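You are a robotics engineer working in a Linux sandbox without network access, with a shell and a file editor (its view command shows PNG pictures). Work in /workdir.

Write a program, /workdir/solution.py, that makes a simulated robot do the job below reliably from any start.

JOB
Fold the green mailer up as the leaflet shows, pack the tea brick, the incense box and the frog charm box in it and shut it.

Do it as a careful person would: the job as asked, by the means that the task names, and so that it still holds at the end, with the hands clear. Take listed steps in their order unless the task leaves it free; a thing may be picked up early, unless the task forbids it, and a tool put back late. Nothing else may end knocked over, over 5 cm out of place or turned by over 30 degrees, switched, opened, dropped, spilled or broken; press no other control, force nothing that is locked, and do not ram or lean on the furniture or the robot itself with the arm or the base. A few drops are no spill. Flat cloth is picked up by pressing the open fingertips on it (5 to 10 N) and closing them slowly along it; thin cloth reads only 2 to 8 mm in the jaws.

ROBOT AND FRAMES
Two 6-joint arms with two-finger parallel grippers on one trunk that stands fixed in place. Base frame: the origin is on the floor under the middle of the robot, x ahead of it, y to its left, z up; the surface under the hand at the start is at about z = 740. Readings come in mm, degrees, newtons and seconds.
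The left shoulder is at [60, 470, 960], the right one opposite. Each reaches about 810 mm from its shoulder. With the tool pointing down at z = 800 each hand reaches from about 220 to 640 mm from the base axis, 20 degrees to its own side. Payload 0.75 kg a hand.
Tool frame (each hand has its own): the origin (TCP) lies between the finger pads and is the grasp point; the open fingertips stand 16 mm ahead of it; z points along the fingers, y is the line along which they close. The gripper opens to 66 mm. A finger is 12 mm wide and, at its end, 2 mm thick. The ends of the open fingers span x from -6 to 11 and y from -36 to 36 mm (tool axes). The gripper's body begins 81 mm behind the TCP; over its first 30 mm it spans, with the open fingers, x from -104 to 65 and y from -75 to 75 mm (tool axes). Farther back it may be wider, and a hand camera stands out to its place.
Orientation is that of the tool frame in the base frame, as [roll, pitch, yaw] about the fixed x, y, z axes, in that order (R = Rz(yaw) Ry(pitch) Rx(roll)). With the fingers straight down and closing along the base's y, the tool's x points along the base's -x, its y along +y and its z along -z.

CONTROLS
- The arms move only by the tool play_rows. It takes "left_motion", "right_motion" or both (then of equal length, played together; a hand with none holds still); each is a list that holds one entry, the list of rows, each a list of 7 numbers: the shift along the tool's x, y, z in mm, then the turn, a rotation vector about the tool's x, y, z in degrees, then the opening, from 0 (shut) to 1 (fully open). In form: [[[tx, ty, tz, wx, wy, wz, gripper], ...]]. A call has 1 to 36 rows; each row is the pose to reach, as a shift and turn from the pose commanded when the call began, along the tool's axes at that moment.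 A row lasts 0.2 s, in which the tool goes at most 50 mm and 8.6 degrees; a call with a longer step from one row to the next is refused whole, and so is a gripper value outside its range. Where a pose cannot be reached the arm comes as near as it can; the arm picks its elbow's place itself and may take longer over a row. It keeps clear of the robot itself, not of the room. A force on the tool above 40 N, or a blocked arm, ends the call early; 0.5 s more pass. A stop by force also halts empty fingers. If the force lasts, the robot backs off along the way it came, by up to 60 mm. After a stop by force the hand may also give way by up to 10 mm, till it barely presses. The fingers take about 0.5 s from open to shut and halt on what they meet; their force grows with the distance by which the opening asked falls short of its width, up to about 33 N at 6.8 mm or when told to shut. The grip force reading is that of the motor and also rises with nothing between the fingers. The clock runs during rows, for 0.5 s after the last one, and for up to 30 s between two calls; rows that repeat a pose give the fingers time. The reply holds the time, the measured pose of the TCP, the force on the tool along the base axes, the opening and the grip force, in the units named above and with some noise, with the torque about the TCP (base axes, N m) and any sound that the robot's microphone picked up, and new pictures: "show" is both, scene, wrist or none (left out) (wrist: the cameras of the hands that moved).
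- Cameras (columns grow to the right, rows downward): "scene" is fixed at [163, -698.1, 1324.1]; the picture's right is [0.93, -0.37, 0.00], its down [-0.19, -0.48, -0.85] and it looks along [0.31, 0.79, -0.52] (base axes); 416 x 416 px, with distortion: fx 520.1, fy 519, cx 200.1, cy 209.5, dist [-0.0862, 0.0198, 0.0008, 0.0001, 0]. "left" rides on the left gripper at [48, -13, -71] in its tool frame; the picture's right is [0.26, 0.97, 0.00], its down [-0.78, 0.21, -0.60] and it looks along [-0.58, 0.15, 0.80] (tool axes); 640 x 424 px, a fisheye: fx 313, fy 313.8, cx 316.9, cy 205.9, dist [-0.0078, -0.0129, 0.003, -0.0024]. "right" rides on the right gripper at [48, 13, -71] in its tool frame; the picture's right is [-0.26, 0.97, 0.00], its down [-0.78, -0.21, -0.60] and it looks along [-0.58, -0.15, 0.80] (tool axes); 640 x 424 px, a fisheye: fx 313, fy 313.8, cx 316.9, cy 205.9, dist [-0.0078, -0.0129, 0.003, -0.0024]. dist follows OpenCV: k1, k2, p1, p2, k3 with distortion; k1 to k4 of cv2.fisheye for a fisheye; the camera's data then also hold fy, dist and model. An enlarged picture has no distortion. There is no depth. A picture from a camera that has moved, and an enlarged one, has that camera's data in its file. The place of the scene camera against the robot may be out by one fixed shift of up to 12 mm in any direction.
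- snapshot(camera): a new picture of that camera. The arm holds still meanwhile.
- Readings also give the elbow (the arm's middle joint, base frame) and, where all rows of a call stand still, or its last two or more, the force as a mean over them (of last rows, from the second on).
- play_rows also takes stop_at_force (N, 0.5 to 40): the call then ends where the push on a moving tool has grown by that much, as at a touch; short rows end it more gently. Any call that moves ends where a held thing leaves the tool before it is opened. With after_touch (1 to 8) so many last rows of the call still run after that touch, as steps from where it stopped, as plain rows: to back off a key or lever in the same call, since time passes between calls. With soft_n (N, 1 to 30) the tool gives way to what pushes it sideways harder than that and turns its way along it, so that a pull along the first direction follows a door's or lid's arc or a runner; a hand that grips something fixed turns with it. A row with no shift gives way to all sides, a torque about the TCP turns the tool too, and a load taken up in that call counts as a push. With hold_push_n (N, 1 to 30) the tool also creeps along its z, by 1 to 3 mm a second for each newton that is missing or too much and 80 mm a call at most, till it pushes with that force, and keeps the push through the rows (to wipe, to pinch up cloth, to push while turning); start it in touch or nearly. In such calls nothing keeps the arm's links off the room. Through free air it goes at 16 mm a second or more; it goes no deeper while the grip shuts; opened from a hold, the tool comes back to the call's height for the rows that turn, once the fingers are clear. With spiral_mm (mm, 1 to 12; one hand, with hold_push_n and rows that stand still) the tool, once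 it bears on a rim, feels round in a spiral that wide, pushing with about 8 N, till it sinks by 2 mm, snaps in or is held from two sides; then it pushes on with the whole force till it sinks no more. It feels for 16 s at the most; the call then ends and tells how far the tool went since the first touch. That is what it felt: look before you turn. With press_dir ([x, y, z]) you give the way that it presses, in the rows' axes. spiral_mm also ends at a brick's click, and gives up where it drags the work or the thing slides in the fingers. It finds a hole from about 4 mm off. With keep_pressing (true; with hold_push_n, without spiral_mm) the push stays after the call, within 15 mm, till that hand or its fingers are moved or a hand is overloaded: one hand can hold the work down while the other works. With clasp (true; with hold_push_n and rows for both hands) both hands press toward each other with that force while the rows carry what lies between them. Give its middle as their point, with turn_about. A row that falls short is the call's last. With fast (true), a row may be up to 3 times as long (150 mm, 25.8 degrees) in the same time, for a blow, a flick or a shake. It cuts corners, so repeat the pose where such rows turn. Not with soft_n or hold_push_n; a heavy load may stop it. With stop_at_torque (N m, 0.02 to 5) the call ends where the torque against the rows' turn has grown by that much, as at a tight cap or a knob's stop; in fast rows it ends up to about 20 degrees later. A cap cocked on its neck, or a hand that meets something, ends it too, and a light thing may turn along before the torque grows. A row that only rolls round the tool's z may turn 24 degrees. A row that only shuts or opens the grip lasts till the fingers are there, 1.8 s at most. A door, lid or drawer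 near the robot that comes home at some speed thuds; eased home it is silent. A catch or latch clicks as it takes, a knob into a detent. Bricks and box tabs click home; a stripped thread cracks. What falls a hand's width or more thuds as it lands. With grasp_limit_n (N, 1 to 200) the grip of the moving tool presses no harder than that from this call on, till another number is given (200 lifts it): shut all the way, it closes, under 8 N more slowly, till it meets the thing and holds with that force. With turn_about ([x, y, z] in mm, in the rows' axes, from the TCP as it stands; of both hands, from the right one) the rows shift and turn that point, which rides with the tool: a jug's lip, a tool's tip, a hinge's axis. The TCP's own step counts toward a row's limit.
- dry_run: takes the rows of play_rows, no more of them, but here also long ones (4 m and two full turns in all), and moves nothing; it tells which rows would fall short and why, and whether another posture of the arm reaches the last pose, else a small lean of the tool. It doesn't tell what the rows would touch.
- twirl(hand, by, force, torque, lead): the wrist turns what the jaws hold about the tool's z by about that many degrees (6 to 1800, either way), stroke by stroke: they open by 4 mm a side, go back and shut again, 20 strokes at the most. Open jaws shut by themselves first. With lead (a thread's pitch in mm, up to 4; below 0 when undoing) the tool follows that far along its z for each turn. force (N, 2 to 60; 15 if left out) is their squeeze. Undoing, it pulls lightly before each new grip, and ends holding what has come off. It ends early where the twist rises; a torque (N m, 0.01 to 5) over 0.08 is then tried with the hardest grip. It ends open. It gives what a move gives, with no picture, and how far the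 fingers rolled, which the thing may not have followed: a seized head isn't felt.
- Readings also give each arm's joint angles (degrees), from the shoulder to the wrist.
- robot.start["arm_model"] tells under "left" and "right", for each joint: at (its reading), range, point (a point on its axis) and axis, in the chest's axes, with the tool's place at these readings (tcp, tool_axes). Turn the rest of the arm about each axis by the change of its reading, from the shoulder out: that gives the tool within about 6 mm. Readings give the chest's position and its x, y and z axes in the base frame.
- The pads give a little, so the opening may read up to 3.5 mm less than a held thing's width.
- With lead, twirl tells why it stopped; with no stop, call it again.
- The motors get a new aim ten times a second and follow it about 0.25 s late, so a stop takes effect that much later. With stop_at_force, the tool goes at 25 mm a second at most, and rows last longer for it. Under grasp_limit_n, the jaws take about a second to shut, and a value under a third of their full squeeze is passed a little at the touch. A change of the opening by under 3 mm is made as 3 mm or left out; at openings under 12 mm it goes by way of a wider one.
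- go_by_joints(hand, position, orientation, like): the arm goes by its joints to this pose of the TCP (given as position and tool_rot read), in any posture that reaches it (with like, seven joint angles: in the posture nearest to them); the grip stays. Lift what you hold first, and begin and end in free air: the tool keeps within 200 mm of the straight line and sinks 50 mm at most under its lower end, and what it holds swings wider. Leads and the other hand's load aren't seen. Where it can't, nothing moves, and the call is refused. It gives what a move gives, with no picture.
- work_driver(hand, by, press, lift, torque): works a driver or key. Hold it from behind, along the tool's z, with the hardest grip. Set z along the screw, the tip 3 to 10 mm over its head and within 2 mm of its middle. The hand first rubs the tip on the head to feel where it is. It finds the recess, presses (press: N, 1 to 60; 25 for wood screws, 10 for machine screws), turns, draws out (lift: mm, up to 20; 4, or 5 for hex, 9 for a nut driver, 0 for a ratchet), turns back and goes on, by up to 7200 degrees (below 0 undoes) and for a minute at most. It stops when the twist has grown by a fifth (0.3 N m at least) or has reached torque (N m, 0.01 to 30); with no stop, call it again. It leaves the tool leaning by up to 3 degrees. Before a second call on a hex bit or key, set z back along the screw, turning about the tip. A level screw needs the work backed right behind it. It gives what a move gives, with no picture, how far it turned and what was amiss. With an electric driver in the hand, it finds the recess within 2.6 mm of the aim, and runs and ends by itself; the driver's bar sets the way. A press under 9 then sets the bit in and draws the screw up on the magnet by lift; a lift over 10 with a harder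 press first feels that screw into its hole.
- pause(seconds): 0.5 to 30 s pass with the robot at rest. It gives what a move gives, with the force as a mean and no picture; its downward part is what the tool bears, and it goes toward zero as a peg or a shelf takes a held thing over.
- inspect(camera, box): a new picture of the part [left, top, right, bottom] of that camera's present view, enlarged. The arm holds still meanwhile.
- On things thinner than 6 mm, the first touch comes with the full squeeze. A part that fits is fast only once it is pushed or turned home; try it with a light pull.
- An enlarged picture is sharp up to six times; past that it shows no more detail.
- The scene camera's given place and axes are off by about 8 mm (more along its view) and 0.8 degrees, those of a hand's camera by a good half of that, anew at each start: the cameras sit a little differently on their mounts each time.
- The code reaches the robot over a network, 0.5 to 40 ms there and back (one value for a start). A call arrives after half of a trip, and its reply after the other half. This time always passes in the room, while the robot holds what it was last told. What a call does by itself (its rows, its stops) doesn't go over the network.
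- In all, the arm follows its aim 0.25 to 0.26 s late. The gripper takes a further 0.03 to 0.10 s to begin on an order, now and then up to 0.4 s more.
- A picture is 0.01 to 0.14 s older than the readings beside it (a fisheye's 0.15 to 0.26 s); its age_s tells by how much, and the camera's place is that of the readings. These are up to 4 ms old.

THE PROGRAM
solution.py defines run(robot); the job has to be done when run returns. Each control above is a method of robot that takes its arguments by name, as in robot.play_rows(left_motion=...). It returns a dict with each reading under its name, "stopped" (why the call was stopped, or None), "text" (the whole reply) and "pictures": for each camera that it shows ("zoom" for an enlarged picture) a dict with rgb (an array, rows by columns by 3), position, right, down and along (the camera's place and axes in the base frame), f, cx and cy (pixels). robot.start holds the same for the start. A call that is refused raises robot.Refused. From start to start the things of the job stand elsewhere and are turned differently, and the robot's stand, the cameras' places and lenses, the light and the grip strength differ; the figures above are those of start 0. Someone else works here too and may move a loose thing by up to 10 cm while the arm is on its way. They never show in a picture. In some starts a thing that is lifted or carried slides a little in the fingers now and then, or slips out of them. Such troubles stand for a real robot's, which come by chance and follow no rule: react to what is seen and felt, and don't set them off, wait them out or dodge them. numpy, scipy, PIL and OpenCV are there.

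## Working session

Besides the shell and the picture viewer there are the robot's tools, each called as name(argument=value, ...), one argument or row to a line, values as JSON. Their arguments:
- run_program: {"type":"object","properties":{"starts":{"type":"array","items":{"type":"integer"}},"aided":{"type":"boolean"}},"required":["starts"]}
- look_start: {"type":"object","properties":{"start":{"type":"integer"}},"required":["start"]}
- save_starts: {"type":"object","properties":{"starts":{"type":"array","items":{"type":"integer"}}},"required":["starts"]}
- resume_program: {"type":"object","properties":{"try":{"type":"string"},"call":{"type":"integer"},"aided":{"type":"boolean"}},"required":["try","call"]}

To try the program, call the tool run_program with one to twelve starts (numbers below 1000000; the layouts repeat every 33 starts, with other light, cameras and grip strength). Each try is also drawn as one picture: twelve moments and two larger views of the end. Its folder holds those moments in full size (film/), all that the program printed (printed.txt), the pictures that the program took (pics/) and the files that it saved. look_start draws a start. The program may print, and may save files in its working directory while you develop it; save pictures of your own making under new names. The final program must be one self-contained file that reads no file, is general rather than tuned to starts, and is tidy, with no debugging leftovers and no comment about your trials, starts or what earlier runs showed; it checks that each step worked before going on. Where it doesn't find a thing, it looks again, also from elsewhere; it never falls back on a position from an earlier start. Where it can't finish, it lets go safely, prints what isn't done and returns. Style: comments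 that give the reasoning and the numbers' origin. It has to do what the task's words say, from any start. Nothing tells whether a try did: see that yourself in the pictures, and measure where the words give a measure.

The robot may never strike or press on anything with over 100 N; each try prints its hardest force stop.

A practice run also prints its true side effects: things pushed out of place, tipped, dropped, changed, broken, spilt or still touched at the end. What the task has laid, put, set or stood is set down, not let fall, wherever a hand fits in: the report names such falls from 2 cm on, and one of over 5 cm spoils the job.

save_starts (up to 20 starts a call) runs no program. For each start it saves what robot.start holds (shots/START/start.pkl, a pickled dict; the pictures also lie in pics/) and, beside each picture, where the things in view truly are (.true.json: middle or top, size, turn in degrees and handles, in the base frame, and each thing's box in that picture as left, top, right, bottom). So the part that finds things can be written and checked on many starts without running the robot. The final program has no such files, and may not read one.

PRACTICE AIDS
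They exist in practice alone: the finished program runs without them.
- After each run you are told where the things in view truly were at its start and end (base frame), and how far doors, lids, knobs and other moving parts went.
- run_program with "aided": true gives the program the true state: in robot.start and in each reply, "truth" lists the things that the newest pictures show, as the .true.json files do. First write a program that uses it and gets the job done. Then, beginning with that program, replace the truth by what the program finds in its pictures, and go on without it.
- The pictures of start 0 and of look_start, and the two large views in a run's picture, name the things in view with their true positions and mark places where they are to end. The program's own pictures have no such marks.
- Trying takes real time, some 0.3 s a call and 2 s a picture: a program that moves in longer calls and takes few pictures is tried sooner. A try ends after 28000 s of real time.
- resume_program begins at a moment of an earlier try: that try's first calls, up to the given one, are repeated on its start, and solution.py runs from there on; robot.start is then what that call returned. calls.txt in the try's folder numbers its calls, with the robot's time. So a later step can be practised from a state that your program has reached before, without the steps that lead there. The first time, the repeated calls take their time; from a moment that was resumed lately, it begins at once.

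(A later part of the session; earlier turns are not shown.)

```bash
cd /workdir/src && cat a_math.py b_arm.py c_card.py
```

```text
import itertools

import cv2
import numpy as np
from scipy.optimize import least_squares
from scipy.spatial.transform import Rotation

# Units are mm, degrees and newtons throughout.
X, Y, UP = np.eye(3)
NONE = np.zeros(3)
TABLE = 740.0


class Trouble(Exception):
    """A step did not work; the text says what is amiss."""


def vec(*numbers):
    return np.array(numbers, float)


def sin(angle):
    return np.sin(np.radians(angle))


def cos(angle):
    return np.cos(np.radians(angle))


def atan2(y, x):
    return np.degrees(np.arctan2(y, x))


def wrap(angle):
    return (angle + 180) % 360 - 180


def norm(v):
    return float(np.linalg.norm(v))


def turn(vector):
    return Rotation.from_rotvec(np.radians(vector)).as_matrix()


def turn_of(matrix):
    return np.degrees(Rotation.from_matrix(matrix).as_rotvec())


def ry(angle):
    c, s = cos(angle), sin(angle)
    return np.array([[c, 0, s], [0, 1, 0], [-s, 0, c]])


def rz(angle):
    c, s = cos(angle), sin(angle)
    return np.array([[c, -s, 0], [s, c, 0], [0, 0, 1]])


def upright(yaw, lean_x=0, lean_y=0):
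    """A tool that points down with its camera looking toward `yaw` (it closes across that way),
    then leant so that the wrist goes toward +x and +y by the given angles."""
    return turn([-lean_y, lean_x, 0]) @ rz(yaw) @ ry(180)


def steps(first, last, most):
    """Values after `first` up to `last`, at most `most` apart."""
    return np.linspace(first, last, int(np.ceil(abs(last - first) / most - 1e-9)) + 1)[1:]


# ---------------------------------------------------------------------------------------------------------------
# Arms and hands

# The hand in its tool frame, measured in the cameras' pictures. A finger tapers: for each z, its least and
# greatest x and its thickness. The blocks are the finger rail, the motor, the two cameras and the wrist.
TIP = vec(3.5, 0, 16)
FINGER = np.array([(-72, -23, 24, 31), (-62, -23, 24, 31), (-50, -31, 32, 27), (-41, -27, 28, 26), (-29, -22, 21, 23),
                   (-14, -14.5, 16, 16.5), (4, -6, 11, 8), (10, -2.5, 8, 4.5), (16, .5, 6.5, 1.5)])
BLOCKS = np.array([[(-30, -79, -98), (30, 79, -72)], [(-42, -36, -135), (35, 36, -72)],
                   [(35, -24, -92), (63, 24, -70)], [(-118, -23, -130), (-75, 23, -97)],
                   [(-85, -20, -136), (-40, 20, -110)], [(-30, -30, -230), (30, 30, -135)]], float)
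# The trunk's deck overhangs the near edge of the table: how far it juts out, and its lower and upper side.
DECK = (175, 815, 855)


def block_points(low, high, spacing=12):
    axes = [np.linspace(a, b, int((b - a) / spacing) + 2) for a, b in zip(low, high)]
    points = np.stack(np.meshgrid(*axes, indexing='ij'), -1).reshape(-1, 3)
    return points[((points == low) | (points == high)).any(1)]


BODY_POINTS = np.vstack([block_points(*block) for block in BLOCKS])
FINGER_POINTS = np.array([(x, y, z) for z, a, b, t in FINGER for x in np.linspace(a, b, 4) for y in (0, t / 2, t)])


def hand_points(tcp, axes, grip):
    finger = FINGER_POINTS + 33 * grip * Y
    return np.vstack([finger, finger * [1, -1, 1], BODY_POINTS]) @ axes.T + tcp


def hand_distance(tcp, axes, grip, points):
    """How near the given points come to a hand; 0 where one is inside it, and 50 at most."""
    local = (points - tcp) @ axes
    local = local[(np.abs(local + (28, 0, 107)) < (140, 130, 173)).all(1)]
    if not len(local):
        return 50.0
    outside = np.maximum(np.abs(local - BLOCKS.mean(1)[:, None]) - np.diff(BLOCKS, axis=1) / 2, 0)
    body = np.sqrt(np.einsum('bpk,bpk->bp', outside, outside).min())
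    x, y, z = local[:, 0], np.abs(local[:, 1]) - 33 * grip, local[:, 2]
    low, high, thick = (np.interp(z, FINGER[:, 0], FINGER[:, k]) for k in (1, 2, 3))
    gaps = np.c_[.9 * np.maximum(low - x, x - high), np.maximum(-y, .9 * (y - thick)), np.maximum(z - 16, -72 - z)]
    return min(body, np.linalg.norm(np.maximum(gaps, 0), axis=1).min(), 50.0)


def deck_distance(points):
    front, low, high = DECK
    above = np.maximum(points[:, 2] - high, low - points[:, 2])
    return np.hypot(np.maximum(points[:, 0] - front, 0), np.maximum(above, 0)).min()


class Arm:
    """One arm: its kinematics, its calibration and what it was last told."""

    REAL = [0, 1, 3, 4, 5, 6]  # the third of the seven joints listed is fixed

    def __init__(self, start, name):
        model = start['arm_model'][name]
        points = np.array(model['point'])[self.REAL]
        self.name, self.sign = name, 1 if name == 'left' else -1
        self.limits = np.array(model['range'])[self.REAL]
        self.shoulder = points[1] + np.round(start['chest position'])
        upper = points[2] - points[1]
        self.upper, self.fore = norm(upper), norm(points[4] - points[2])
        self.reach = norm(model['tcp'] - points[4])
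        self.kink = atan2(norm(upper[:2]), upper[2]) - model['at'][1]
        # What the readings are off by: six joint zeros, the arm's foot, the camera's place and its turn.
        self.errors = np.zeros(15)
        self.read(start)
        self.goal, self.sent = self.q.copy(), self.q.copy()
        self.grip, self.push = self.gap / 66, NONE

    def chain(self, q):
        """TCP, tool axes, and a point and the axis of each joint."""
        waist = rz(-self.sign * q[0])
        forearm = waist @ ry(q[1] + q[2])
        rolled = forearm @ rz(-self.sign * q[3])
        tool = rolled @ ry(q[4]) @ rz(-self.sign * q[5])
        elbow = self.shoulder + self.upper * waist @ vec(sin(q[1] + self.kink), 0, cos(q[1] + self.kink))
        wrist = elbow + self.fore * forearm[:, 2]
        points = np.array([self.shoulder, self.shoulder, elbow, wrist, wrist, wrist])
        axes = np.array([-self.sign * UP, waist[:, 1], waist[:, 1], -self.sign * forearm[:, 2], rolled[:, 1],
                         -self.sign * tool[:, 2]])
        return wrist + self.reach * tool[:, 2], tool, points, axes

    def jacobian(self, q):
        tcp, _, points, axes = self.chain(q)
        return np.vstack([np.radians(np.cross(axes, tcp - points).T), axes.T])

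    def read(self, reply):
        """Take the readings over. The pose is given more finely than the joints, so it refines them."""
        if self.name + '_position' not in reply:
            return
        q = np.array(reply[self.name + '_joint angles'])[self.REAL]
        tcp, tool = self.chain(q)[:2]
        seen = Rotation.from_euler('xyz', reply[self.name + '_tool_rot'], degrees=True).as_matrix()
        miss = np.r_[reply[self.name + '_position'] - tcp, turn_of(seen @ tool.T)]
        weight = vec(10, 10, 10, 20, 20, 20)
        system = np.vstack([self.jacobian(q) * weight[:, None], 30 * np.eye(6)])
        self.q = q + np.linalg.lstsq(system, np.r_[miss * weight, np.zeros(6)], rcond=None)[0]
        self.gap = reply[self.name + '_finger_gap']
        self.force = np.array(reply[self.name + '_wrist_force'])

    def pose(self, q, errors=None):
        """Where the TCP and its axes truly are when the joints read q."""
        errors = self.errors if errors is None else errors
        tcp, tool = self.chain(q + errors[:6])[:2]
        return tcp + errors[6:9], tool

    def postures(self, tcp, tool):
        """The joint readings that give this true pose: none, or the wrist bent either way."""
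        to_wrist = tcp - self.errors[6:9] - self.reach * tool[:, 2] - self.shoulder
        span, bearing = norm(to_wrist), atan2(to_wrist[1], to_wrist[0])
        if span > self.upper + self.fore - 2 or span < 100:
            return []
        slope = atan2(norm(to_wrist[:2]), to_wrist[2])
        upper = slope - np.degrees(np.arccos((self.upper ** 2 + span ** 2 - self.fore ** 2) / (2 * self.upper * span)))
        fore = slope + np.degrees(np.arccos((self.fore ** 2 + span ** 2 - self.upper ** 2) / (2 * self.fore * span)))
        rest = (rz(bearing) @ ry(fore)).T @ tool
        roll, bend = atan2(rest[1, 2], rest[0, 2]), atan2(norm(rest[:2, 2]), rest[2, 2])
        spin = atan2(rest[2, 1], -rest[2, 0])
        found = [vec(-self.sign * bearing, upper - self.kink, fore - upper + self.kink, -self.sign * wrap(roll + half),
                     way * bend, -self.sign * wrap(spin + half)) - self.errors[:6] for half, way in ((0, 1), (180, -1))]
        return [q for q in found if self.margin(q) > 1]

    def margin(self, q):
        return min((q - self.limits[:, 0]).min(), (self.limits[:, 1] - q).min())

    def ease(self, q):
        """Degrees to spare before a joint's stop, or the stretched elbow or wrist, where control gets poor."""
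        return min(self.margin(q) + 15, abs(q[4]), q[2] - self.kink)

    def command(self, q, heading):
        """The joints to ask for so that the soft arm is at q and exerts self.push, its joints going the ways `heading`.

        Sag, friction band and stiffness (N m per degree) are fitted to the gap between commands and readings.
        """
        tcp, _, points, axes = self.chain(q)
        at_wrist, at_tcp = (-(np.cross(p - points, UP) * axes).sum(1) for p in (points[4], tcp))
        sag = vec(0, -1.22 * at_wrist[1] / 400, -.33 * at_wrist[2] / 250, -.0023 * at_tcp[3], -.001 * at_tcp[4], 0)
        band = vec(.18, 1.05 * at_wrist[1] / 400, .4 * at_wrist[2] / 250, .15, .25, .15)
        torque = np.cross(axes, tcp - points) @ self.push / 1000
        # Under load the friction is less sure, so a lead that would take from the push is left out.
        heading = np.where(heading * torque < -.3, 0, heading)
        return q + sag + band * heading + torque / vec(2.6, 3.8, 6.2, 1.1, 2.2, .5)

    def camera(self, picture, q, errors=None):
        """A picture of the hand's camera, with the camera put where it truly was."""
        errors = self.errors if errors is None else errors
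        (read_at, read_axes), (at, axes) = self.chain(q)[:2], self.pose(q, errors)
        change = axes @ turn(errors[12:]) @ read_axes.T
        place = at + axes @ (read_axes.T @ (picture['position'] - read_at) + errors[9:12])
        return dict(picture, position=place, **{k: change @ picture[k] for k in ('right', 'down', 'along')})


# ---------------------------------------------------------------------------------------------------------------
# The mailer
#
# Its frame has the origin on the table under the middle of the base, x toward the lid and y to the left. The
# die-cut was measured in enlarged pictures of the flat blank. The card is 3 mm thick and hinges about its middle.

CARD = 3.0
WALL, LID, TUCK, TUCK_END = 50.5, 117.6, 215.0, 277.7  # creases and end along x
EAR, WING, SIDE, TOP, INNER, INNER_END = 84.9, 77.1, 88.3, 155.2, 162.1, 228.1  # and along y


def both(half):
    return half + [(x, -y) for x, y in half[::-1]]


def mirrored(outline, x=1, y=1):
    return [(a * x, b * y) for a, b in outline][::x * y]


def die_cut():
    """For each panel: the one it hangs on, the way from that to it, its crease's distance that way, its outline."""
    ear = [(116, EAR), (114.6, 106.7), (99.8, 132.1), (58, 132.1), (54.1, 128.2), (53.8, EAR)]
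    wing = [(210.2, WING), (189.2, 135.8), (162, 135.8), (138.9, 115.7), (126.6, 99.5), (121.3, 85.1), (120.3, WING)]
    panels = {
        'base': (None, X, 0, both([(WALL, SIDE), (-WALL, SIDE)])),
        'front': ('base', -X, WALL, both([(-WALL, 86), (-117.8, 86), (-117.8, 10.8), (-110, 7.7), (-107, 2)])),
        'back': ('base', X, WALL, both([(LID, 86), (WALL, 86)])),
        'lid': ('back', X, LID, both([(TUCK, 78.1), (LID, 78.1)])),
        'tuck': ('lid', X, TUCK, both([(TUCK_END, 51.1), (274.6, 61.4), (266.3, 69.6), (255.8, 72.8), (TUCK, 72.8)]))}
    for s in (1, -1):
        panels['front ear', s] = ('front', s * Y, EAR, mirrored(ear, -1, s))
        panels['back ear', s] = ('back', s * Y, EAR, mirrored(ear, 1, s))
        panels['wing', s] = ('lid', s * Y, WING, mirrored(wing, 1, s))
        panels['side', s] = ('base', s * Y, SIDE, mirrored([(52, SIDE), (52, TOP), (-52, TOP), (-52, SIDE)], 1, s))
        panels['top', s] = (('side', s), s * Y, TOP, mirrored([(48, TOP), (48, INNER), (-48, INNER), (-48, TOP)], 1, s))
        panels['inner', s] = (('top', s), s * Y, INNER, mirrored(
            [(48, INNER), (45, INNER_END), (9, INNER_END), (8, 231.2), (-8, 231.2), (-9, INNER_END), (-45, INNER_END),
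             (-48, INNER)], 1, s))
    return {name: (parent, way, crease, np.c_[outline, np.full(len(outline), CARD / 2)])
            for name, (parent, way, crease, outline) in panels.items()}


def fill(outline, spacing=7):
    """Points over a flat panel and along its edges."""
    low, high = outline.min(0), outline.max(0)
    contour = outline[:, :2].astype(np.float32)
    inside = [(x, y, CARD / 2) for x in np.arange(low[0], high[0], spacing) for y in np.arange(low[1], high[1], spacing)
              if cv2.pointPolygonTest(contour, (x, y), False) > 0]
    edges = [np.linspace(a, b, int(norm(b - a) / spacing) + 2) for a, b in zip(outline, np.roll(outline, -1, 0))]
    return np.vstack([np.reshape(inside, (-1, 3))] + edges)


PANELS = die_cut()
PANEL_POINTS = {name: fill(panel[3]) for name, panel in PANELS.items()}


def folded(folds, axes=np.eye(3), shift=NONE):
    """For each panel the turn and shift that take it from the flat blank to its place."""
    placed = {None: (axes, shift)}
    for name, (parent, way, crease, _) in PANELS.items():
        axes, shift = placed[parent]
        hinge, fold = way * crease + UP * CARD / 2, turn(np.cross(way, UP) * folds.get(name, 0))
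        placed[name] = axes @ fold, shift + axes @ (hinge - fold @ hinge)
    return placed


def set_after(angle):
    """Where a crease comes to rest after being bent this far: it keeps a good half, beyond the first 10 degrees."""
    return .57 * max(angle - 10, 0)


class Flap:
    """Creases that are bent together, and the point of a panel's cut edge by which they are worked."""

    def __init__(self, creases, panel, edge, gives=()):
        self.creases, self.panel, self.edge, self.gives = creases, panel, edge, dict(gives)
        self.way = PANELS[panel][1]

    def along(self, angle):
        """The way from the crease to the edge, when the flap is bent by `angle`."""
        return self.way * cos(angle) + UP * sin(angle)

    def tool(self, stance, lean):
        """A hand that leans the flap's way. The stance tells how far it looks, and leans, to the left of that."""
        look, aside = stance
        return turn(np.cross(UP, self.way) * lean) @ rz(atan2(self.way[1], self.way[0])) @ upright(look, 0, aside)


class Mailer:
    """Where the mailer lies and how far each crease is folded."""

    def __init__(self, x, y, yaw, folds=()):
        self.x, self.y, self.yaw = x, y, yaw
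        self.folds = {**dict.fromkeys(PANELS, 0.0), **dict(folds)}

    @property
    def origin(self):
        return vec(self.x, self.y, TABLE)

    def changed(self, changes):
        """A copy with other values for 'x', 'y', 'yaw' or folds."""
        place = [changes.get(k, getattr(self, k)) for k in ('x', 'y', 'yaw')]
        return Mailer(*place, {name: changes.get(name, fold) for name, fold in self.folds.items()})

    def value(self, key):
        return self.folds[key] if key in self.folds else getattr(self, key)

    def placements(self):
        return folded(self.folds, rz(self.yaw), self.origin)

    def cloud(self, without=()):
        placed = self.placements()
        return np.vstack([points @ placed[name][0].T + placed[name][1] for name, points in PANEL_POINTS.items()
                          if name not in without])
```

```bash
cd /workdir/src && cat e_move.py
```

```text
# ---------------------------------------------------------------------------------------------------------------
# Moving the hands

class Pose:
    """A hand's pose in the mailer's frame: the point midway between the fingertips, the tool's axes, the opening
    (0 to 1) and the force that the hand is to exert."""

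    def __init__(self, at, axes, grip=0., push=NONE):
        self.at, self.axes, self.grip, self.push = np.array(at, float), axes, grip, np.array(push, float)

    def moved(self, step=NONE, **changes):
        return Pose(**{**vars(self), 'at': self.at + step, **changes})

    def turned(self, point, vector):
        spin = turn(vector)
        return Pose(point + spin @ (self.at - point), spin @ self.axes, self.grip, self.push)


def finger_at(point, axes, toward, grip=1., push=NONE):
    """The pose that puts the end of one finger's pad at `point`: the finger that the other lies `toward` from."""
    return Pose(point + axes[:, 1] * np.sign(axes[:, 1] @ toward) * 33 * grip, axes, grip, push)


class Hands:
    """Moves the two hands. Poses are written for the left hand and side; face(-1) mirrors them for the right."""

    PARK = vec(5, -25, 125, 0, 75, 0)  # joints: folded up high over the arm's own side

    def __init__(self, robot):
        self.robot = robot
        self.arms = {1: Arm(robot.start, 'left'), -1: Arm(robot.start, 'right')}
        self.mailer, self.things = None, {}
        self.face(1)

    def face(self, side):
        self.side, self.mirror = side, np.diag([1., side, 1.])
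        self.own, self.other = self.arms[side], self.arms[-side]

    def call(self, control, **arguments):
        reply = getattr(self.robot, control)(**arguments)
        for arm in self.arms.values():
            arm.read(reply)
        return reply

    def photo(self, arm):
        picture = developed(self.call('snapshot', camera=arm.name)['pictures'][arm.name])
        return arm, arm.q.copy(), picture

    @property
    def frame(self):
        return rz(self.mailer.yaw) @ self.mirror

    def to_base(self, pose):
        axes = self.frame @ pose.axes @ self.mirror
        return self.mailer.origin + self.frame @ pose.at - axes @ TIP, axes

    def pose_of(self, arm, q):
        tcp, axes = arm.pose(q)
        return Pose(self.frame.T @ (tcp + axes @ TIP - self.mailer.origin), self.frame.T @ axes @ self.mirror,
                    arm.grip, self.frame.T @ arm.push)

    def where(self, arm):
        return self.pose_of(arm, arm.q)

    def aim(self, arm):
        return self.pose_of(arm, arm.goal)

    def anchor(self, arm):
        """Rows count from the pose last commanded; a move by joints to where the arm stands makes that known."""
        q = arm.q.copy()
        tcp, axes = arm.chain(q)[:2]
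        self.call('go_by_joints', hand=arm.name, position=tcp.tolist(), like=np.insert(q, 2, 0).tolist(),
                  orientation=Rotation.from_matrix(axes).as_euler('xyz', degrees=True).tolist())
        arm.sent, arm.goal, arm.push = q, arm.q.copy(), NONE

    def track(self, arm, poses, speed=15, spin=5, q=None):
        """Rows (joints, opening, force) along straight lines through the poses, from the arm's goal or from q."""
        last, q = (self.aim(arm), arm.goal) if q is None else (poses[0], q)
        rows = []
        for pose in poses:
            change = turn_of(last.axes.T @ pose.axes)
            for k in steps(0, 1, 1 / max(1, norm(pose.at - last.at) / speed, norm(change) / spin)):
                between = Pose(last.at + k * (pose.at - last.at), last.axes @ turn(k * change))
                nearby = [p for p in arm.postures(*self.to_base(between)) if np.abs(p - q).max() < 45]
                if not nearby:
                    raise Trouble(f'the {arm.name} hand cannot reach {between.at.round()}')
                q = nearby[0]
                rows.append((q, last.grip + k * (pose.grip - last.grip),
                             self.frame @ (last.push + k * (pose.push - last.push))))
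            last = pose
        return rows

    def play(self, tracks, **options):
        """Plays rows for one or both arms ({arm: rows}), after checking that the hands miss each other."""
        count = max(map(len, tracks.values())) + 3  # the last rows let the arms settle
        tracks = {arm: rows + rows[-1:] * (count - len(rows)) for arm, rows in tracks.items()}
        for k in range(count - 3):
            states = [tracks[arm][k] if arm in tracks else (arm.goal, arm.grip) for arm in self.arms.values()]
            left, right = [(*arm.pose(state[0]), state[1]) for arm, state in zip(self.arms.values(), states)]
            if hand_distance(*left, hand_points(*right)) < 3:
                raise Trouble('the hands would meet')
        commands = {}
        for arm, rows in tracks.items():
            commands[arm], since, heading, still = [(arm.sent, arm.grip)], arm.goal.copy(), np.zeros(6), 0
            for q, grip, arm.push in rows:
                # Friction opposes the way that each joint goes. At rest it fades, and a lead kept up against it
                # would turn into some 10 N on whatever the hand touches.
                still = still + 1 if np.allclose(q, arm.goal, atol=1e-3) else 0
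                went = np.abs(q - since) > .05
                heading[went], since[went], arm.goal = np.sign(q - since)[went], q[went], q
                heading *= still < 2
                commands[arm].append((arm.command(q, heading), grip))
        # A row may go 50 mm and 8.6 degrees; longer ones are split, for both arms alike.
        rows = {arm: [] for arm in tracks}
        for k in range(count):
            ends = [(*arm.chain(c[k][0])[:2], *arm.chain(c[k + 1][0])[:2]) for arm, c in commands.items()]
            parts = max(1, *(max(norm(b - a) / 45, norm(turn_of(m.T @ n)) / 8) for a, m, b, n in ends))
            for arm, c in commands.items():
                rows[arm] += [(c[k][0] + s * (c[k + 1][0] - c[k][0]), c[k + 1][1]) for s in steps(0, 1, 1 / parts)]
        for first in range(0, len(rows[arm]), 36):
            motions = {}
            for arm in rows:
                start, axes = arm.chain(arm.sent)[:2]
                motion = []
                for arm.sent, arm.grip in rows[arm][first:first + 36]:
                    tcp, tool = arm.chain(arm.sent)[:2]
                    motion.append(np.r_[axes.T @ (tcp - start), turn_of(axes.T @ tool), np.clip(arm.grip, 0, 1)].tolist())
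                motions[arm.name + '_motion'] = [motion]
            reply = self.call('play_rows', **motions, **options)
            if reply['stopped'] or 'short' in reply['text']:
                for arm in self.arms.values():
                    self.anchor(arm)
                raise Trouble(f'a move was cut short: {reply["stopped"] or "out of reach"}')

    def go(self, arm, *poses, speed=15, spin=5, **options):
        self.play({arm: self.track(arm, poses, speed, spin)}, **options)

    def go_both(self, own, other, speed=15, spin=5):
        self.play({arm: self.track(arm, poses, speed, spin) for arm, poses in ((self.own, own), (self.other, other))})

    def obstacles(self, arm, without=()):
        """Points on all that the arm has to miss: the mailer, the other things and the other arm."""
        other = self.arms[-arm.sign]
        elbow, wrist = other.chain(other.goal)[2][2:4]
        clouds = [hand_points(*other.pose(other.goal), other.grip), *self.things.values()]
        clouds += [np.linspace(elbow, wrist, 15) + 30 * way for way in (X, -X, UP, -UP)]
        return np.vstack(clouds + ([self.mailer.cloud(without)] if self.mailer else []))

    def room(self, arm, q, grip, cloud):
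        """The hand's distance from the nearest obstacle, the deck and the table."""
        tcp, axes = arm.pose(q)
        points = hand_points(tcp, axes, grip)
        return min(hand_distance(tcp, axes, grip, cloud), deck_distance(points) - 8, points[:, 2].min() - TABLE)

    def swing(self, arm, q, grip):
        """Goes to the joints q through free air: directly, else by way of higher or parked postures."""
        cloud, wide = self.obstacles(arm), max(grip, arm.grip)
        need = min(25, *(.7 * self.room(arm, end, wide, cloud) for end in (arm.goal, q)))

        def raised(end, step):
            tcp, axes = arm.pose(end)
            return [p for p in arm.postures(tcp + step, axes) if p[4] * end[4] > 0]

        def leg(a, b):
            pace = np.abs((b - a) * [2.2, 2.2, 1.6, .9, 1, .8]).max()
            return [a + k * (b - a) for k in steps(0, 1, 6 / max(pace, 6))]

        ways = [vec(0, arm.sign * out, up) for up, out in ((50, 0), (100, 30), (60, 100), (170, 80))]
        starts, ends = ([[]] + [raised(end, way) for way in ways] for end in (arm.goal, q))
        routes = sorted(itertools.product(range(5), repeat=2), key=sum)
        for middle, (first, last) in itertools.product(([], [self.PARK]), routes):
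            stops = [arm.goal, *starts[first], *middle, *ends[last], q]
            route = [p for a, b in zip(stops, stops[1:]) for p in leg(a, b)]
            if all(self.room(arm, p, arm.grip + (grip - arm.grip) * k / len(route), cloud) >= need
                   for k, p in enumerate(route)):
                opening = np.linspace(arm.grip, grip, len(route) + 1)[1:]
                return self.play({arm: [(p, g, NONE) for p, g in zip(route, opening)]})
        raise Trouble(f'no free way for the {arm.name} hand')

    def rehearse(self, arm, poses):
        """The best posture for a stroke: degrees to spare along it, and its rows."""
        best = (0, None)
        for q in arm.postures(*self.to_base(poses[0])):
            try:
                rows = self.track(arm, poses, 25, 10, q)
            except Trouble:
                continue
            best = max(best, (min(arm.ease(row[0]) for row in rows), rows), key=lambda option: option[0])
        return best

    def approach(self, arm, poses):
        """Goes to the first of the poses, in the posture that suits the whole stroke."""
        ease, rows = self.rehearse(arm, poses)
        if ease < 8:
            raise Trouble(f'the {arm.name} hand cannot make its stroke')
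        self.swing(arm, rows[0][0], poses[0].grip)

    def park(self, arm):
        self.swing(arm, self.PARK, arm.grip)

    def sweep(self, arm, poses):
        """Points on all that the hand passes through in a stroke."""
        rows = self.rehearse(arm, poses)[1]
        if not rows:
            raise Trouble(f'the {arm.name} hand cannot make its stroke')
        points = np.vstack([hand_points(*arm.pose(q), grip) for q, grip, _ in rows])
        return points[np.unique(np.floor(points / 11), axis=0, return_index=True)[1]]

    def free_poses(self, arm, point, avoid):
        """Poses of the shut hand on a point of the card that keep clear of `avoid`: roomy, easy, upright ones first."""
        options = []
        for yaw, lean, way in itertools.product(range(0, 360, 30), (0, 12, 24, 34, 42), range(0, 360, 30)):
            pose = Pose(point, upright(yaw, lean * cos(way), lean * sin(way)))
            ease = max((arm.ease(q) for q in arm.postures(*self.to_base(pose))), default=0) if lean or not way else 0
            if ease > 20:
                options.append((.3 * min(ease, 45) - .15 * lean, pose))
        options.sort(key=lambda option: -option[0])
        for need in (35, 22, 10):
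            for _, pose in options:
                tcp, axes = self.to_base(pose)
                body = BODY_POINTS @ axes.T + tcp
                if deck_distance(body) > 22 and body[:, 2].min() > TABLE + 12 and hand_distance(tcp, axes, 0, avoid) > need:
                    yield pose
```

```bash
cd /workdir/src && cat g_fold.py z_dev.py
```

```text
    # -- Helpers for all steps. Panels are named as for the left side: 1 is the own side, -1 the other.

    def key(self, name):
        return name if isinstance(name, str) else (name[0], name[1] * self.side)

    def fold(self, name):
        return self.mailer.folds[self.key(name)]

    def expect(self, changes):
        self.mailer = self.mailer.changed({self.key(name): value for name, value in changes.items()})

    def placed(self, name, changes=()):
        return folded({**{panel: self.fold(panel) for panel in PANELS}, **dict(changes)})[name]

    def spot(self, name, point, changes=()):
        """Where a point of the flat blank's panel is, with the given creases changed."""
        axes, shift = self.placed(name, changes)
        return axes @ point + shift

    def riding(self, name, pose, changes=()):
        """A pose given against the flat blank's panel, carried along with it."""
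        axes, shift = self.placed(name, changes)
        return Pose(axes @ pose.at + shift, axes @ pose.axes, pose.grip, axes @ pose.push)

    def standing(self):
        """Points on whatever stands up from the table."""
        cloud = np.vstack([self.mailer.cloud(), *self.things.values()])
        return cloud[cloud[:, 2] > TABLE + 8]

    def lift_off(self, arm, step=60 * UP):
        """Takes the force off, then the hand away."""
        self.go(arm, self.aim(arm).moved(push=NONE))
        self.go(arm, self.aim(arm).moved(step / 5), self.aim(arm).moved(step), speed=10)

    def pin(self, points, stroke, shapes=(), force=24):
        """The other hand pins the blank to the table, at the first of the points where it is clear of the own
        hand's stroke and of the shapes that the card will take."""
        clouds = [self.mailer.changed({self.key(name): fold for name, fold in shape.items()}).cloud() for shape in shapes]
        avoid = np.vstack([self.sweep(self.own, stroke), self.standing(), *(c[c[:, 2] > TABLE + 8] for c in clouds)])
        for arm in self.arms.values():
            if arm.push.any():
                self.lift_off(arm)
        self.stand_back(self.own)
        for point in points:
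            for pose in self.free_poses(self.other, vec(*point, CARD), avoid):
                down = [pose.moved(height * UP) for height in (50, 12, 0)]
                if self.is_free(self.other, down):
                    self.report('pin', point, pose.axes[:, 2])
                    self.approach(self.other, down)
                    self.go(self.other, down[1], speed=10)
                    self.go(self.other, down[2], speed=2)
                    self.press(self.other, force)
                    return
        raise Trouble('no place to hold the blank')

    def press(self, arm, force):
        """Leans on what lies under the hand."""
        arm.goal = arm.q.copy()
        self.play({arm: [(arm.goal, arm.grip, -k * force * UP) for k in (.5, 1)]})
        if abs(arm.force[2] - force) > 4:
            self.play({arm: [(arm.goal, arm.grip, arm.push + np.clip(arm.force[2] - force, -8, 8) * UP)]})
        self.report('press', (self.frame.T @ arm.force).round())

    def is_free(self, arm, stroke, need=6):
        """Whether the arm can make the stroke at ease, and without touching anything that stands."""
        ease, rows = self.rehearse(arm, stroke)
        cloud = self.obstacles(arm)
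        cloud = cloud[cloud[:, 2] > TABLE + 8]
        return ease > 15 and all(hand_distance(*arm.pose(q), grip, cloud) > need for q, grip, _ in rows)

    def stand_back(self, arm):
        self.swing(arm, vec(25, -5, 105, 0, 65, 0), arm.grip)

    def slide(self, x, y, yaw):
        """Both hands press on the blank and slide it to a new place."""
        self.face(1)
        step, spin = self.frame.T @ (vec(x, y, TABLE) - self.mailer.origin), wrap(yaw - self.mailer.yaw)
        shares = np.r_[0, steps(0, 1, 1 / max(norm(step) / 8, abs(spin) / 2.5, 1))]
        strokes = []
        for arm in (self.own, self.other):
            options = []
            for along, look, lean in itertools.product((0, 40, 85, 170), (-90, -45, 0), (10, 20)):
                axes = rz(-self.mailer.yaw) @ upright(look * arm.sign, 0, lean * arm.sign)
                stroke = [Pose(rz(spin * k) @ vec(along, 115 * arm.sign, CARD + 1) + step * k, axes) for k in shares]
                ease, rows = self.rehearse(arm, [stroke[0].moved(70 * UP), *stroke[::3], stroke[-1].moved(60 * UP)])
                if rows and (along < 50 or not self.fold(('back ear', arm.sign))):
                    deck = min(deck_distance(hand_points(*arm.pose(q), 0)) for q, _, _ in rows)
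                    options.append((min(ease, deck - 5, 28) - along / 100, stroke))
            if not options or max(score for score, _ in options) < 10:
                raise Trouble('the blank lies out of reach')
            strokes.append(max(options, key=lambda option: option[0])[1])
            self.approach(arm, [strokes[-1][0].moved(70 * UP), *strokes[-1]])
        self.go_both(*([s[0].moved(9 * UP)] for s in strokes), speed=10)
        self.go_both(*([s[0].moved(-2 * UP), s[0].moved(push=-13 * UP)] for s in strokes), speed=2)
        # The table's friction would hold the soft arms back: it is fed forward.
        self.go_both(*([b.moved(push=arm.push + 5 * (b.at - a.at) / max(norm(b.at - a.at), 1)) for a, b in zip(s, s[1:])]
                       for s, arm in zip(strokes, self.arms.values())))
        self.go_both(*([s[-1].moved(push=-6 * UP), s[-1], s[-1], s[-1].moved(60 * UP)] for s in strokes), speed=8)
        self.mailer = self.mailer.changed({'x': x, 'y': y, 'yaw': yaw})

    # -- Folding panels that lie flat

    def choose(self, arm, strokes):
        """Of the named strokes, the one that leaves the arm most room at its joints and from the deck."""
        def room(stroke):
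            ease, rows = self.rehearse(arm, stroke)
            return min([ease] + [deck_distance(hand_points(*arm.pose(q), grip)) + 5 for q, grip, _ in (rows or [])[::2]])
        return max(strokes, key=lambda stance: min(room(strokes[stance]), 32) - abs(stance[1]) / 5)

    def rim(self, flap, angle, height=0.):
        """The flap's edge, on its outer face, with the creases bent by `angle` in all."""
        changes = {name: self.fold(name) + give * min(angle / 10, 1) for name, give in flap.gives.items()}
        changes.update(dict.fromkeys(flap.creases, angle / len(flap.creases)))
        return self.spot(flap.panel, vec(*flap.edge, height), changes)

    def scoop(self, flap, top, hold, preload):
        """Lifts a flap that lies flat. One finger is set on the table beside its cut edge, and the jaws press it
        against that edge with a limited force, so that friction carries the edge up."""
        arm, way = self.own, flap.way

        def rise(angle):
            return self.rim(flap, angle, CARD / 2) - self.rim(flap, 0, CARD / 2)

        beside = vec(*flap.edge, 0) + 8 * way
        path = [60 * UP, NONE, rise(top / 2), rise(top), rise(top) + 40 * UP]
        strokes = {stance: [finger_at(beside + step, flap.tool(stance, 8), -way) for step in path]
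                   for stance in itertools.product((90, -90), (0, 12, -12, 24, -24))}
        stroke = strokes[self.choose(arm, strokes)]
        self.pin(hold, stroke)
        self.locate()
        self.approach(arm, stroke)
        self.go(arm, stroke[1].moved(12 * UP), speed=10)
        self.go(arm, stroke[1].moved(-UP), speed=2)
        self.press(arm, 5)
        self.peek('down')
        # The table holds the blank with only a quarter of the holder's force, so the holder pushes back.
        holder, start = self.aim(self.other), self.aim(arm).moved(grip=0)
        self.go(self.other, holder.moved(push=holder.push + .5 * preload * way))
        self.go(arm, *[start.moved(push=-4 * UP - preload * way * k) for k in (.3, .6, .9, 1, 1, 1)], grasp_limit_n=.6 * preload)
        self.peek('loaded')
        lever = norm(rise(60))
        angles = np.cumsum(np.minimum(np.arange(60) / 2, 4)) * 57.3 / lever  # a gentle start, then 4 mm a row
        self.go(arm, *(start.moved(rise(a), push=-preload * way) for a in [*angles[angles < top], top]))
        self.peek('up')
        self.go_both([self.aim(arm).moved(push=NONE, grip=1)] * 3, [holder])
        self.go(arm, stroke[-1], speed=10, grasp_limit_n=200)
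        self.bent(flap, top)

    def bent(self, flap, top):
        self.expect(dict.fromkeys(flap.creases, set_after(top / len(flap.creases))))
        self.report_view('rest')

    def behind(self, flap, look, angle, lean, depth, grip):
        """A finger behind the flap, its tip `depth` past the edge. Till the flap leans away from the finger, its
        edge bears on the finger's face: the pad, or with the jaws shut the flank, which tapers by 25 degrees."""
        face = 90 - lean + (0 if grip else 25)
        tip = self.rim(flap, angle) - depth * flap.along(max(face, angle))
        tip[2] = max(tip[2], 6)
        return finger_at(tip, flap.tool(look, lean), -flap.way, grip)

    def push_over(self, flap, top, hold, looks, table):
        """Pushes a flap that is already raised further over, to `top`, and follows it back. The table gives the
        hand's lean, depth and opening for some angles."""
        rest = sum(map(self.fold, flap.creases))
        clear = len(flap.creases) * set_after(top / len(flap.creases)) - 20
        first = max(rest - 10, 0)
        angles = [first, *steps(first, first + 12, 2), *steps(first + 12, top, 4), *steps(top, clear, 6)]
        strokes = {}
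        for look in itertools.product(looks, (0, 12, -12, 24, -24)):
            poses = [self.behind(flap, look, a, *(np.interp(a, table[0], row) for row in table[1:])) for a in angles]
            start = poses[0].moved(10 * flap.way)
            strokes[look] = [start.moved(50 * UP), start, *poses, poses[-1].moved(50 * UP)]
        look = self.choose(self.own, strokes)
        stroke, turning = strokes[look], 3 + np.argmax(angles)
        self.report('look', look)
        if hold:
            self.pin(hold, stroke, [dict.fromkeys(flap.creases, a / len(flap.creases)) for a in steps(rest, top + 6, 15)])
        self.locate()
        self.approach(self.own, stroke)
        self.go(self.own, *stroke[1:turning // 2], speed=12)
        self.peek('half')
        self.go(self.own, *stroke[turning // 2:turning], speed=12)
        self.peek('over')
        self.report_view('pushed')
        self.go(self.own, *stroke[turning:])
        self.bent(flap, top)

    def peek(self, tag):
        pass

    def report(self, *words):
        pass

    def report_view(self, tag):
        pass

    def locate(self):
        pass


import pickle, time, traceback
from PIL import Image
np.set_printoptions(precision=1, suppress=True, linewidth=200)
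TRUE={'front wall':'front','back wall':'back','lid':'lid','tuck flap':'tuck'}
for _w,_s in(('left',1),('right',-1)):
    for _a,_b in(('front ear','front ear'),('back ear','back ear'),('lid wing','wing'),('outer wall','side'),('wall top','top'),('inner wall','inner')): TRUE[f'{_w} {_a}']=(_b,_s)
def short(k): return k if isinstance(k,str) else ''.join(w[0] for w in k[0].split()).upper()+'-+'[k[1]>0]
class Dev(Job):
    def __init__(s,robot):
        super().__init__(robot); s.log=[]; s.T={}; s.n=0; s.k=0; s.off=np.zeros(3)
        s.scene={k:v for k,v in robot.start.get('pictures',{}).get('scene',{}).items() if k!='rgb'}
        if 'STATE' in globals():
            st=min(map(pickle.loads,STATE),key=lambda st:sum(norm(a.q-st['arms'][k]['q']) for k,a in s.arms.items()))
            for k,a in s.arms.items(): a.__dict__.update(st['arms'][k])
            s.__dict__.update(st['rest']); s.mailer=Mailer(*st['mailer']); s.face(s.side)
        s.note(robot.start,'start')
    def mark(s,name):
        m=s.mailer
        st={'arms':{k:a.__dict__ for k,a in s.arms.items()},'mailer':(m.x,m.y,m.yaw,m.folds),'rest':{k:v for k,v in s.__dict__.items() if k not in('robot','arms','own','other','mailer','log')}}
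        pickle.dump(st,open(f'state_{name}.pkl','wb')); open('marks.txt','a').write(f'{name} {s.n}\n')
    def note(s,r,control):
        for t in r.get('truth') or []: s.T[t['name'].replace('green mailer ','')]=dict(t,n=s.n)
        m=s.mailer
        s.log.append(dict(r,control=control,n=s.n,side=s.side,mailer=m and (m.x,m.y,m.yaw,dict(m.folds)),arm={k:dict(q=a.q,goal=a.goal,gap=a.gap,errors=a.errors,grip=a.grip,sent=a.sent,push=a.push) for k,a in s.arms.items()}))
    def call(s,control,**kw):
        r=super().call(control,**kw); s.n+=1; s.note(r,control)
        odd=[l for l in r['text'].split('\n') if not l.startswith(('left_','right_','chest','time')) and 'joints allow' not in l and l.strip()]
        if odd and control=='play_rows': print('!',s.n,str(odd)[:250])
        return r
    def true_place(s):
        t=s.T['green mailer']; A=[(0,0)]; B=[t['centre'][:2]]
        for n,xy in(('front wall',(-50.5,0)),('back wall',(50.5,0)),('left outer wall',(0,88.3)),('right outer wall',(0,-88.3))):
            if n in s.T and s.T[n]['n']==t['n']: A.append(xy); B.append(s.T[n]['pivot'][:2])
        A=np.array(A,float);B=np.array(B,float)
        return least_squares(lambda x:np.r_[(A@rz(x[2])[:2,:2].T+x[:2]-B).ravel(),wrap(x[2]-t['yaw']-90)],[*B[0],wrap(t['yaw']+90)]).x
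    def true_folds(s,age=99999): return {k:s.T[n]['now'] for n,k in TRUE.items() if n in s.T and s.T[n]['n']>=s.n-age}
    def tie(s):
        p=s.true_place(); m=s.mailer; d=m.yaw-p[2]; s.off=np.r_[vec(m.x,m.y)-rz(d)[:2,:2]@p[:2],d]
    def cheat(s):
        s.show(); p=s.true_place(); xy=rz(s.off[2])[:2,:2]@p[:2]+s.off[:2]; s.mailer=Mailer(*xy,p[2]+s.off[2],s.true_folds())
    def show(s,tag='',at=(40,0,40),mm=230,cams=()):
        P=s.mailer.origin+s.frame@vec(*at); sc=s.scene; uv=project(sc,P)[0]; r=mm*sc['f']/norm(P-sc['position'])
        out=s.call('inspect',camera='scene',box=[int(x) for x in(max(0,uv[0]-r),max(0,uv[1]-r),min(416,uv[0]+r),min(416,uv[1]+r))])
        if not tag: return
        s.k+=1; Image.fromarray(out['pictures']['zoom']['rgb']).save(f'v{s.k:02d}_{tag}.png')
        for a in cams: Image.fromarray(s.photo(a)[2]['rgb']).save(f'v{s.k:02d}_{tag}_{a.name}.png')
        if not s.T: print(tag); return
        t=s.T['green mailer']; miss=lambda a:','.join('%.0f'%x for x in s.where(a).at-s.aim(a).at)
        print(tag,f'own {miss(s.own)} oth {miss(s.other)} m',*['%.0f'%x for x in(*s.true_place(),t['tilt'])],'|',' '.join(f'{short(k)}={v:.0f}' for k,v in s.true_folds(3).items() if abs(v)>1.5))
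    def peek(s,tag=''):
        s.show(); t=s.T['green mailer']; F=s.frame.T; a=s.own; o=s.other; p=s.true_place()
        f=lambda v,k=0:' '.join(f'%.{k}f'%x for x in v)
        print(tag,'at',f(s.where(a).at,1),'miss',f(s.where(a).at-s.aim(a).at,1),'F',f(F@a.force),'gap',a.gap,s.log[-2].get(a.name+'_finger_force'),'| o',f(s.where(o).at-s.aim(o).at,1),'F',f(F@o.force),'| m',f((*p,t['tilt']),1),' '.join(f'{short(k)}={v:.1f}' for k,v in s.true_folds(1).items() if abs(v)>.5))
    def report(s,*w): print('  ',*[round(x,1) if isinstance(x,float) else x for x in w])
    def report_view(s,tag): s.show(tag)
    def locate(s): s.cheat()
    def save(s):
        pickle.dump(s.log,open('log.pkl','wb'))
def run(robot):
    b=Dev(robot)
    try: trial(b)
    except Exception as e:
        print('FAIL',b.n,repr(e)[:200],[f'{f.name}:{f.lineno}' for f in traceback.extract_tb(e.__traceback__)][1:7])
        if b.mailer: b.show('ERR')
    finally: b.save()
```

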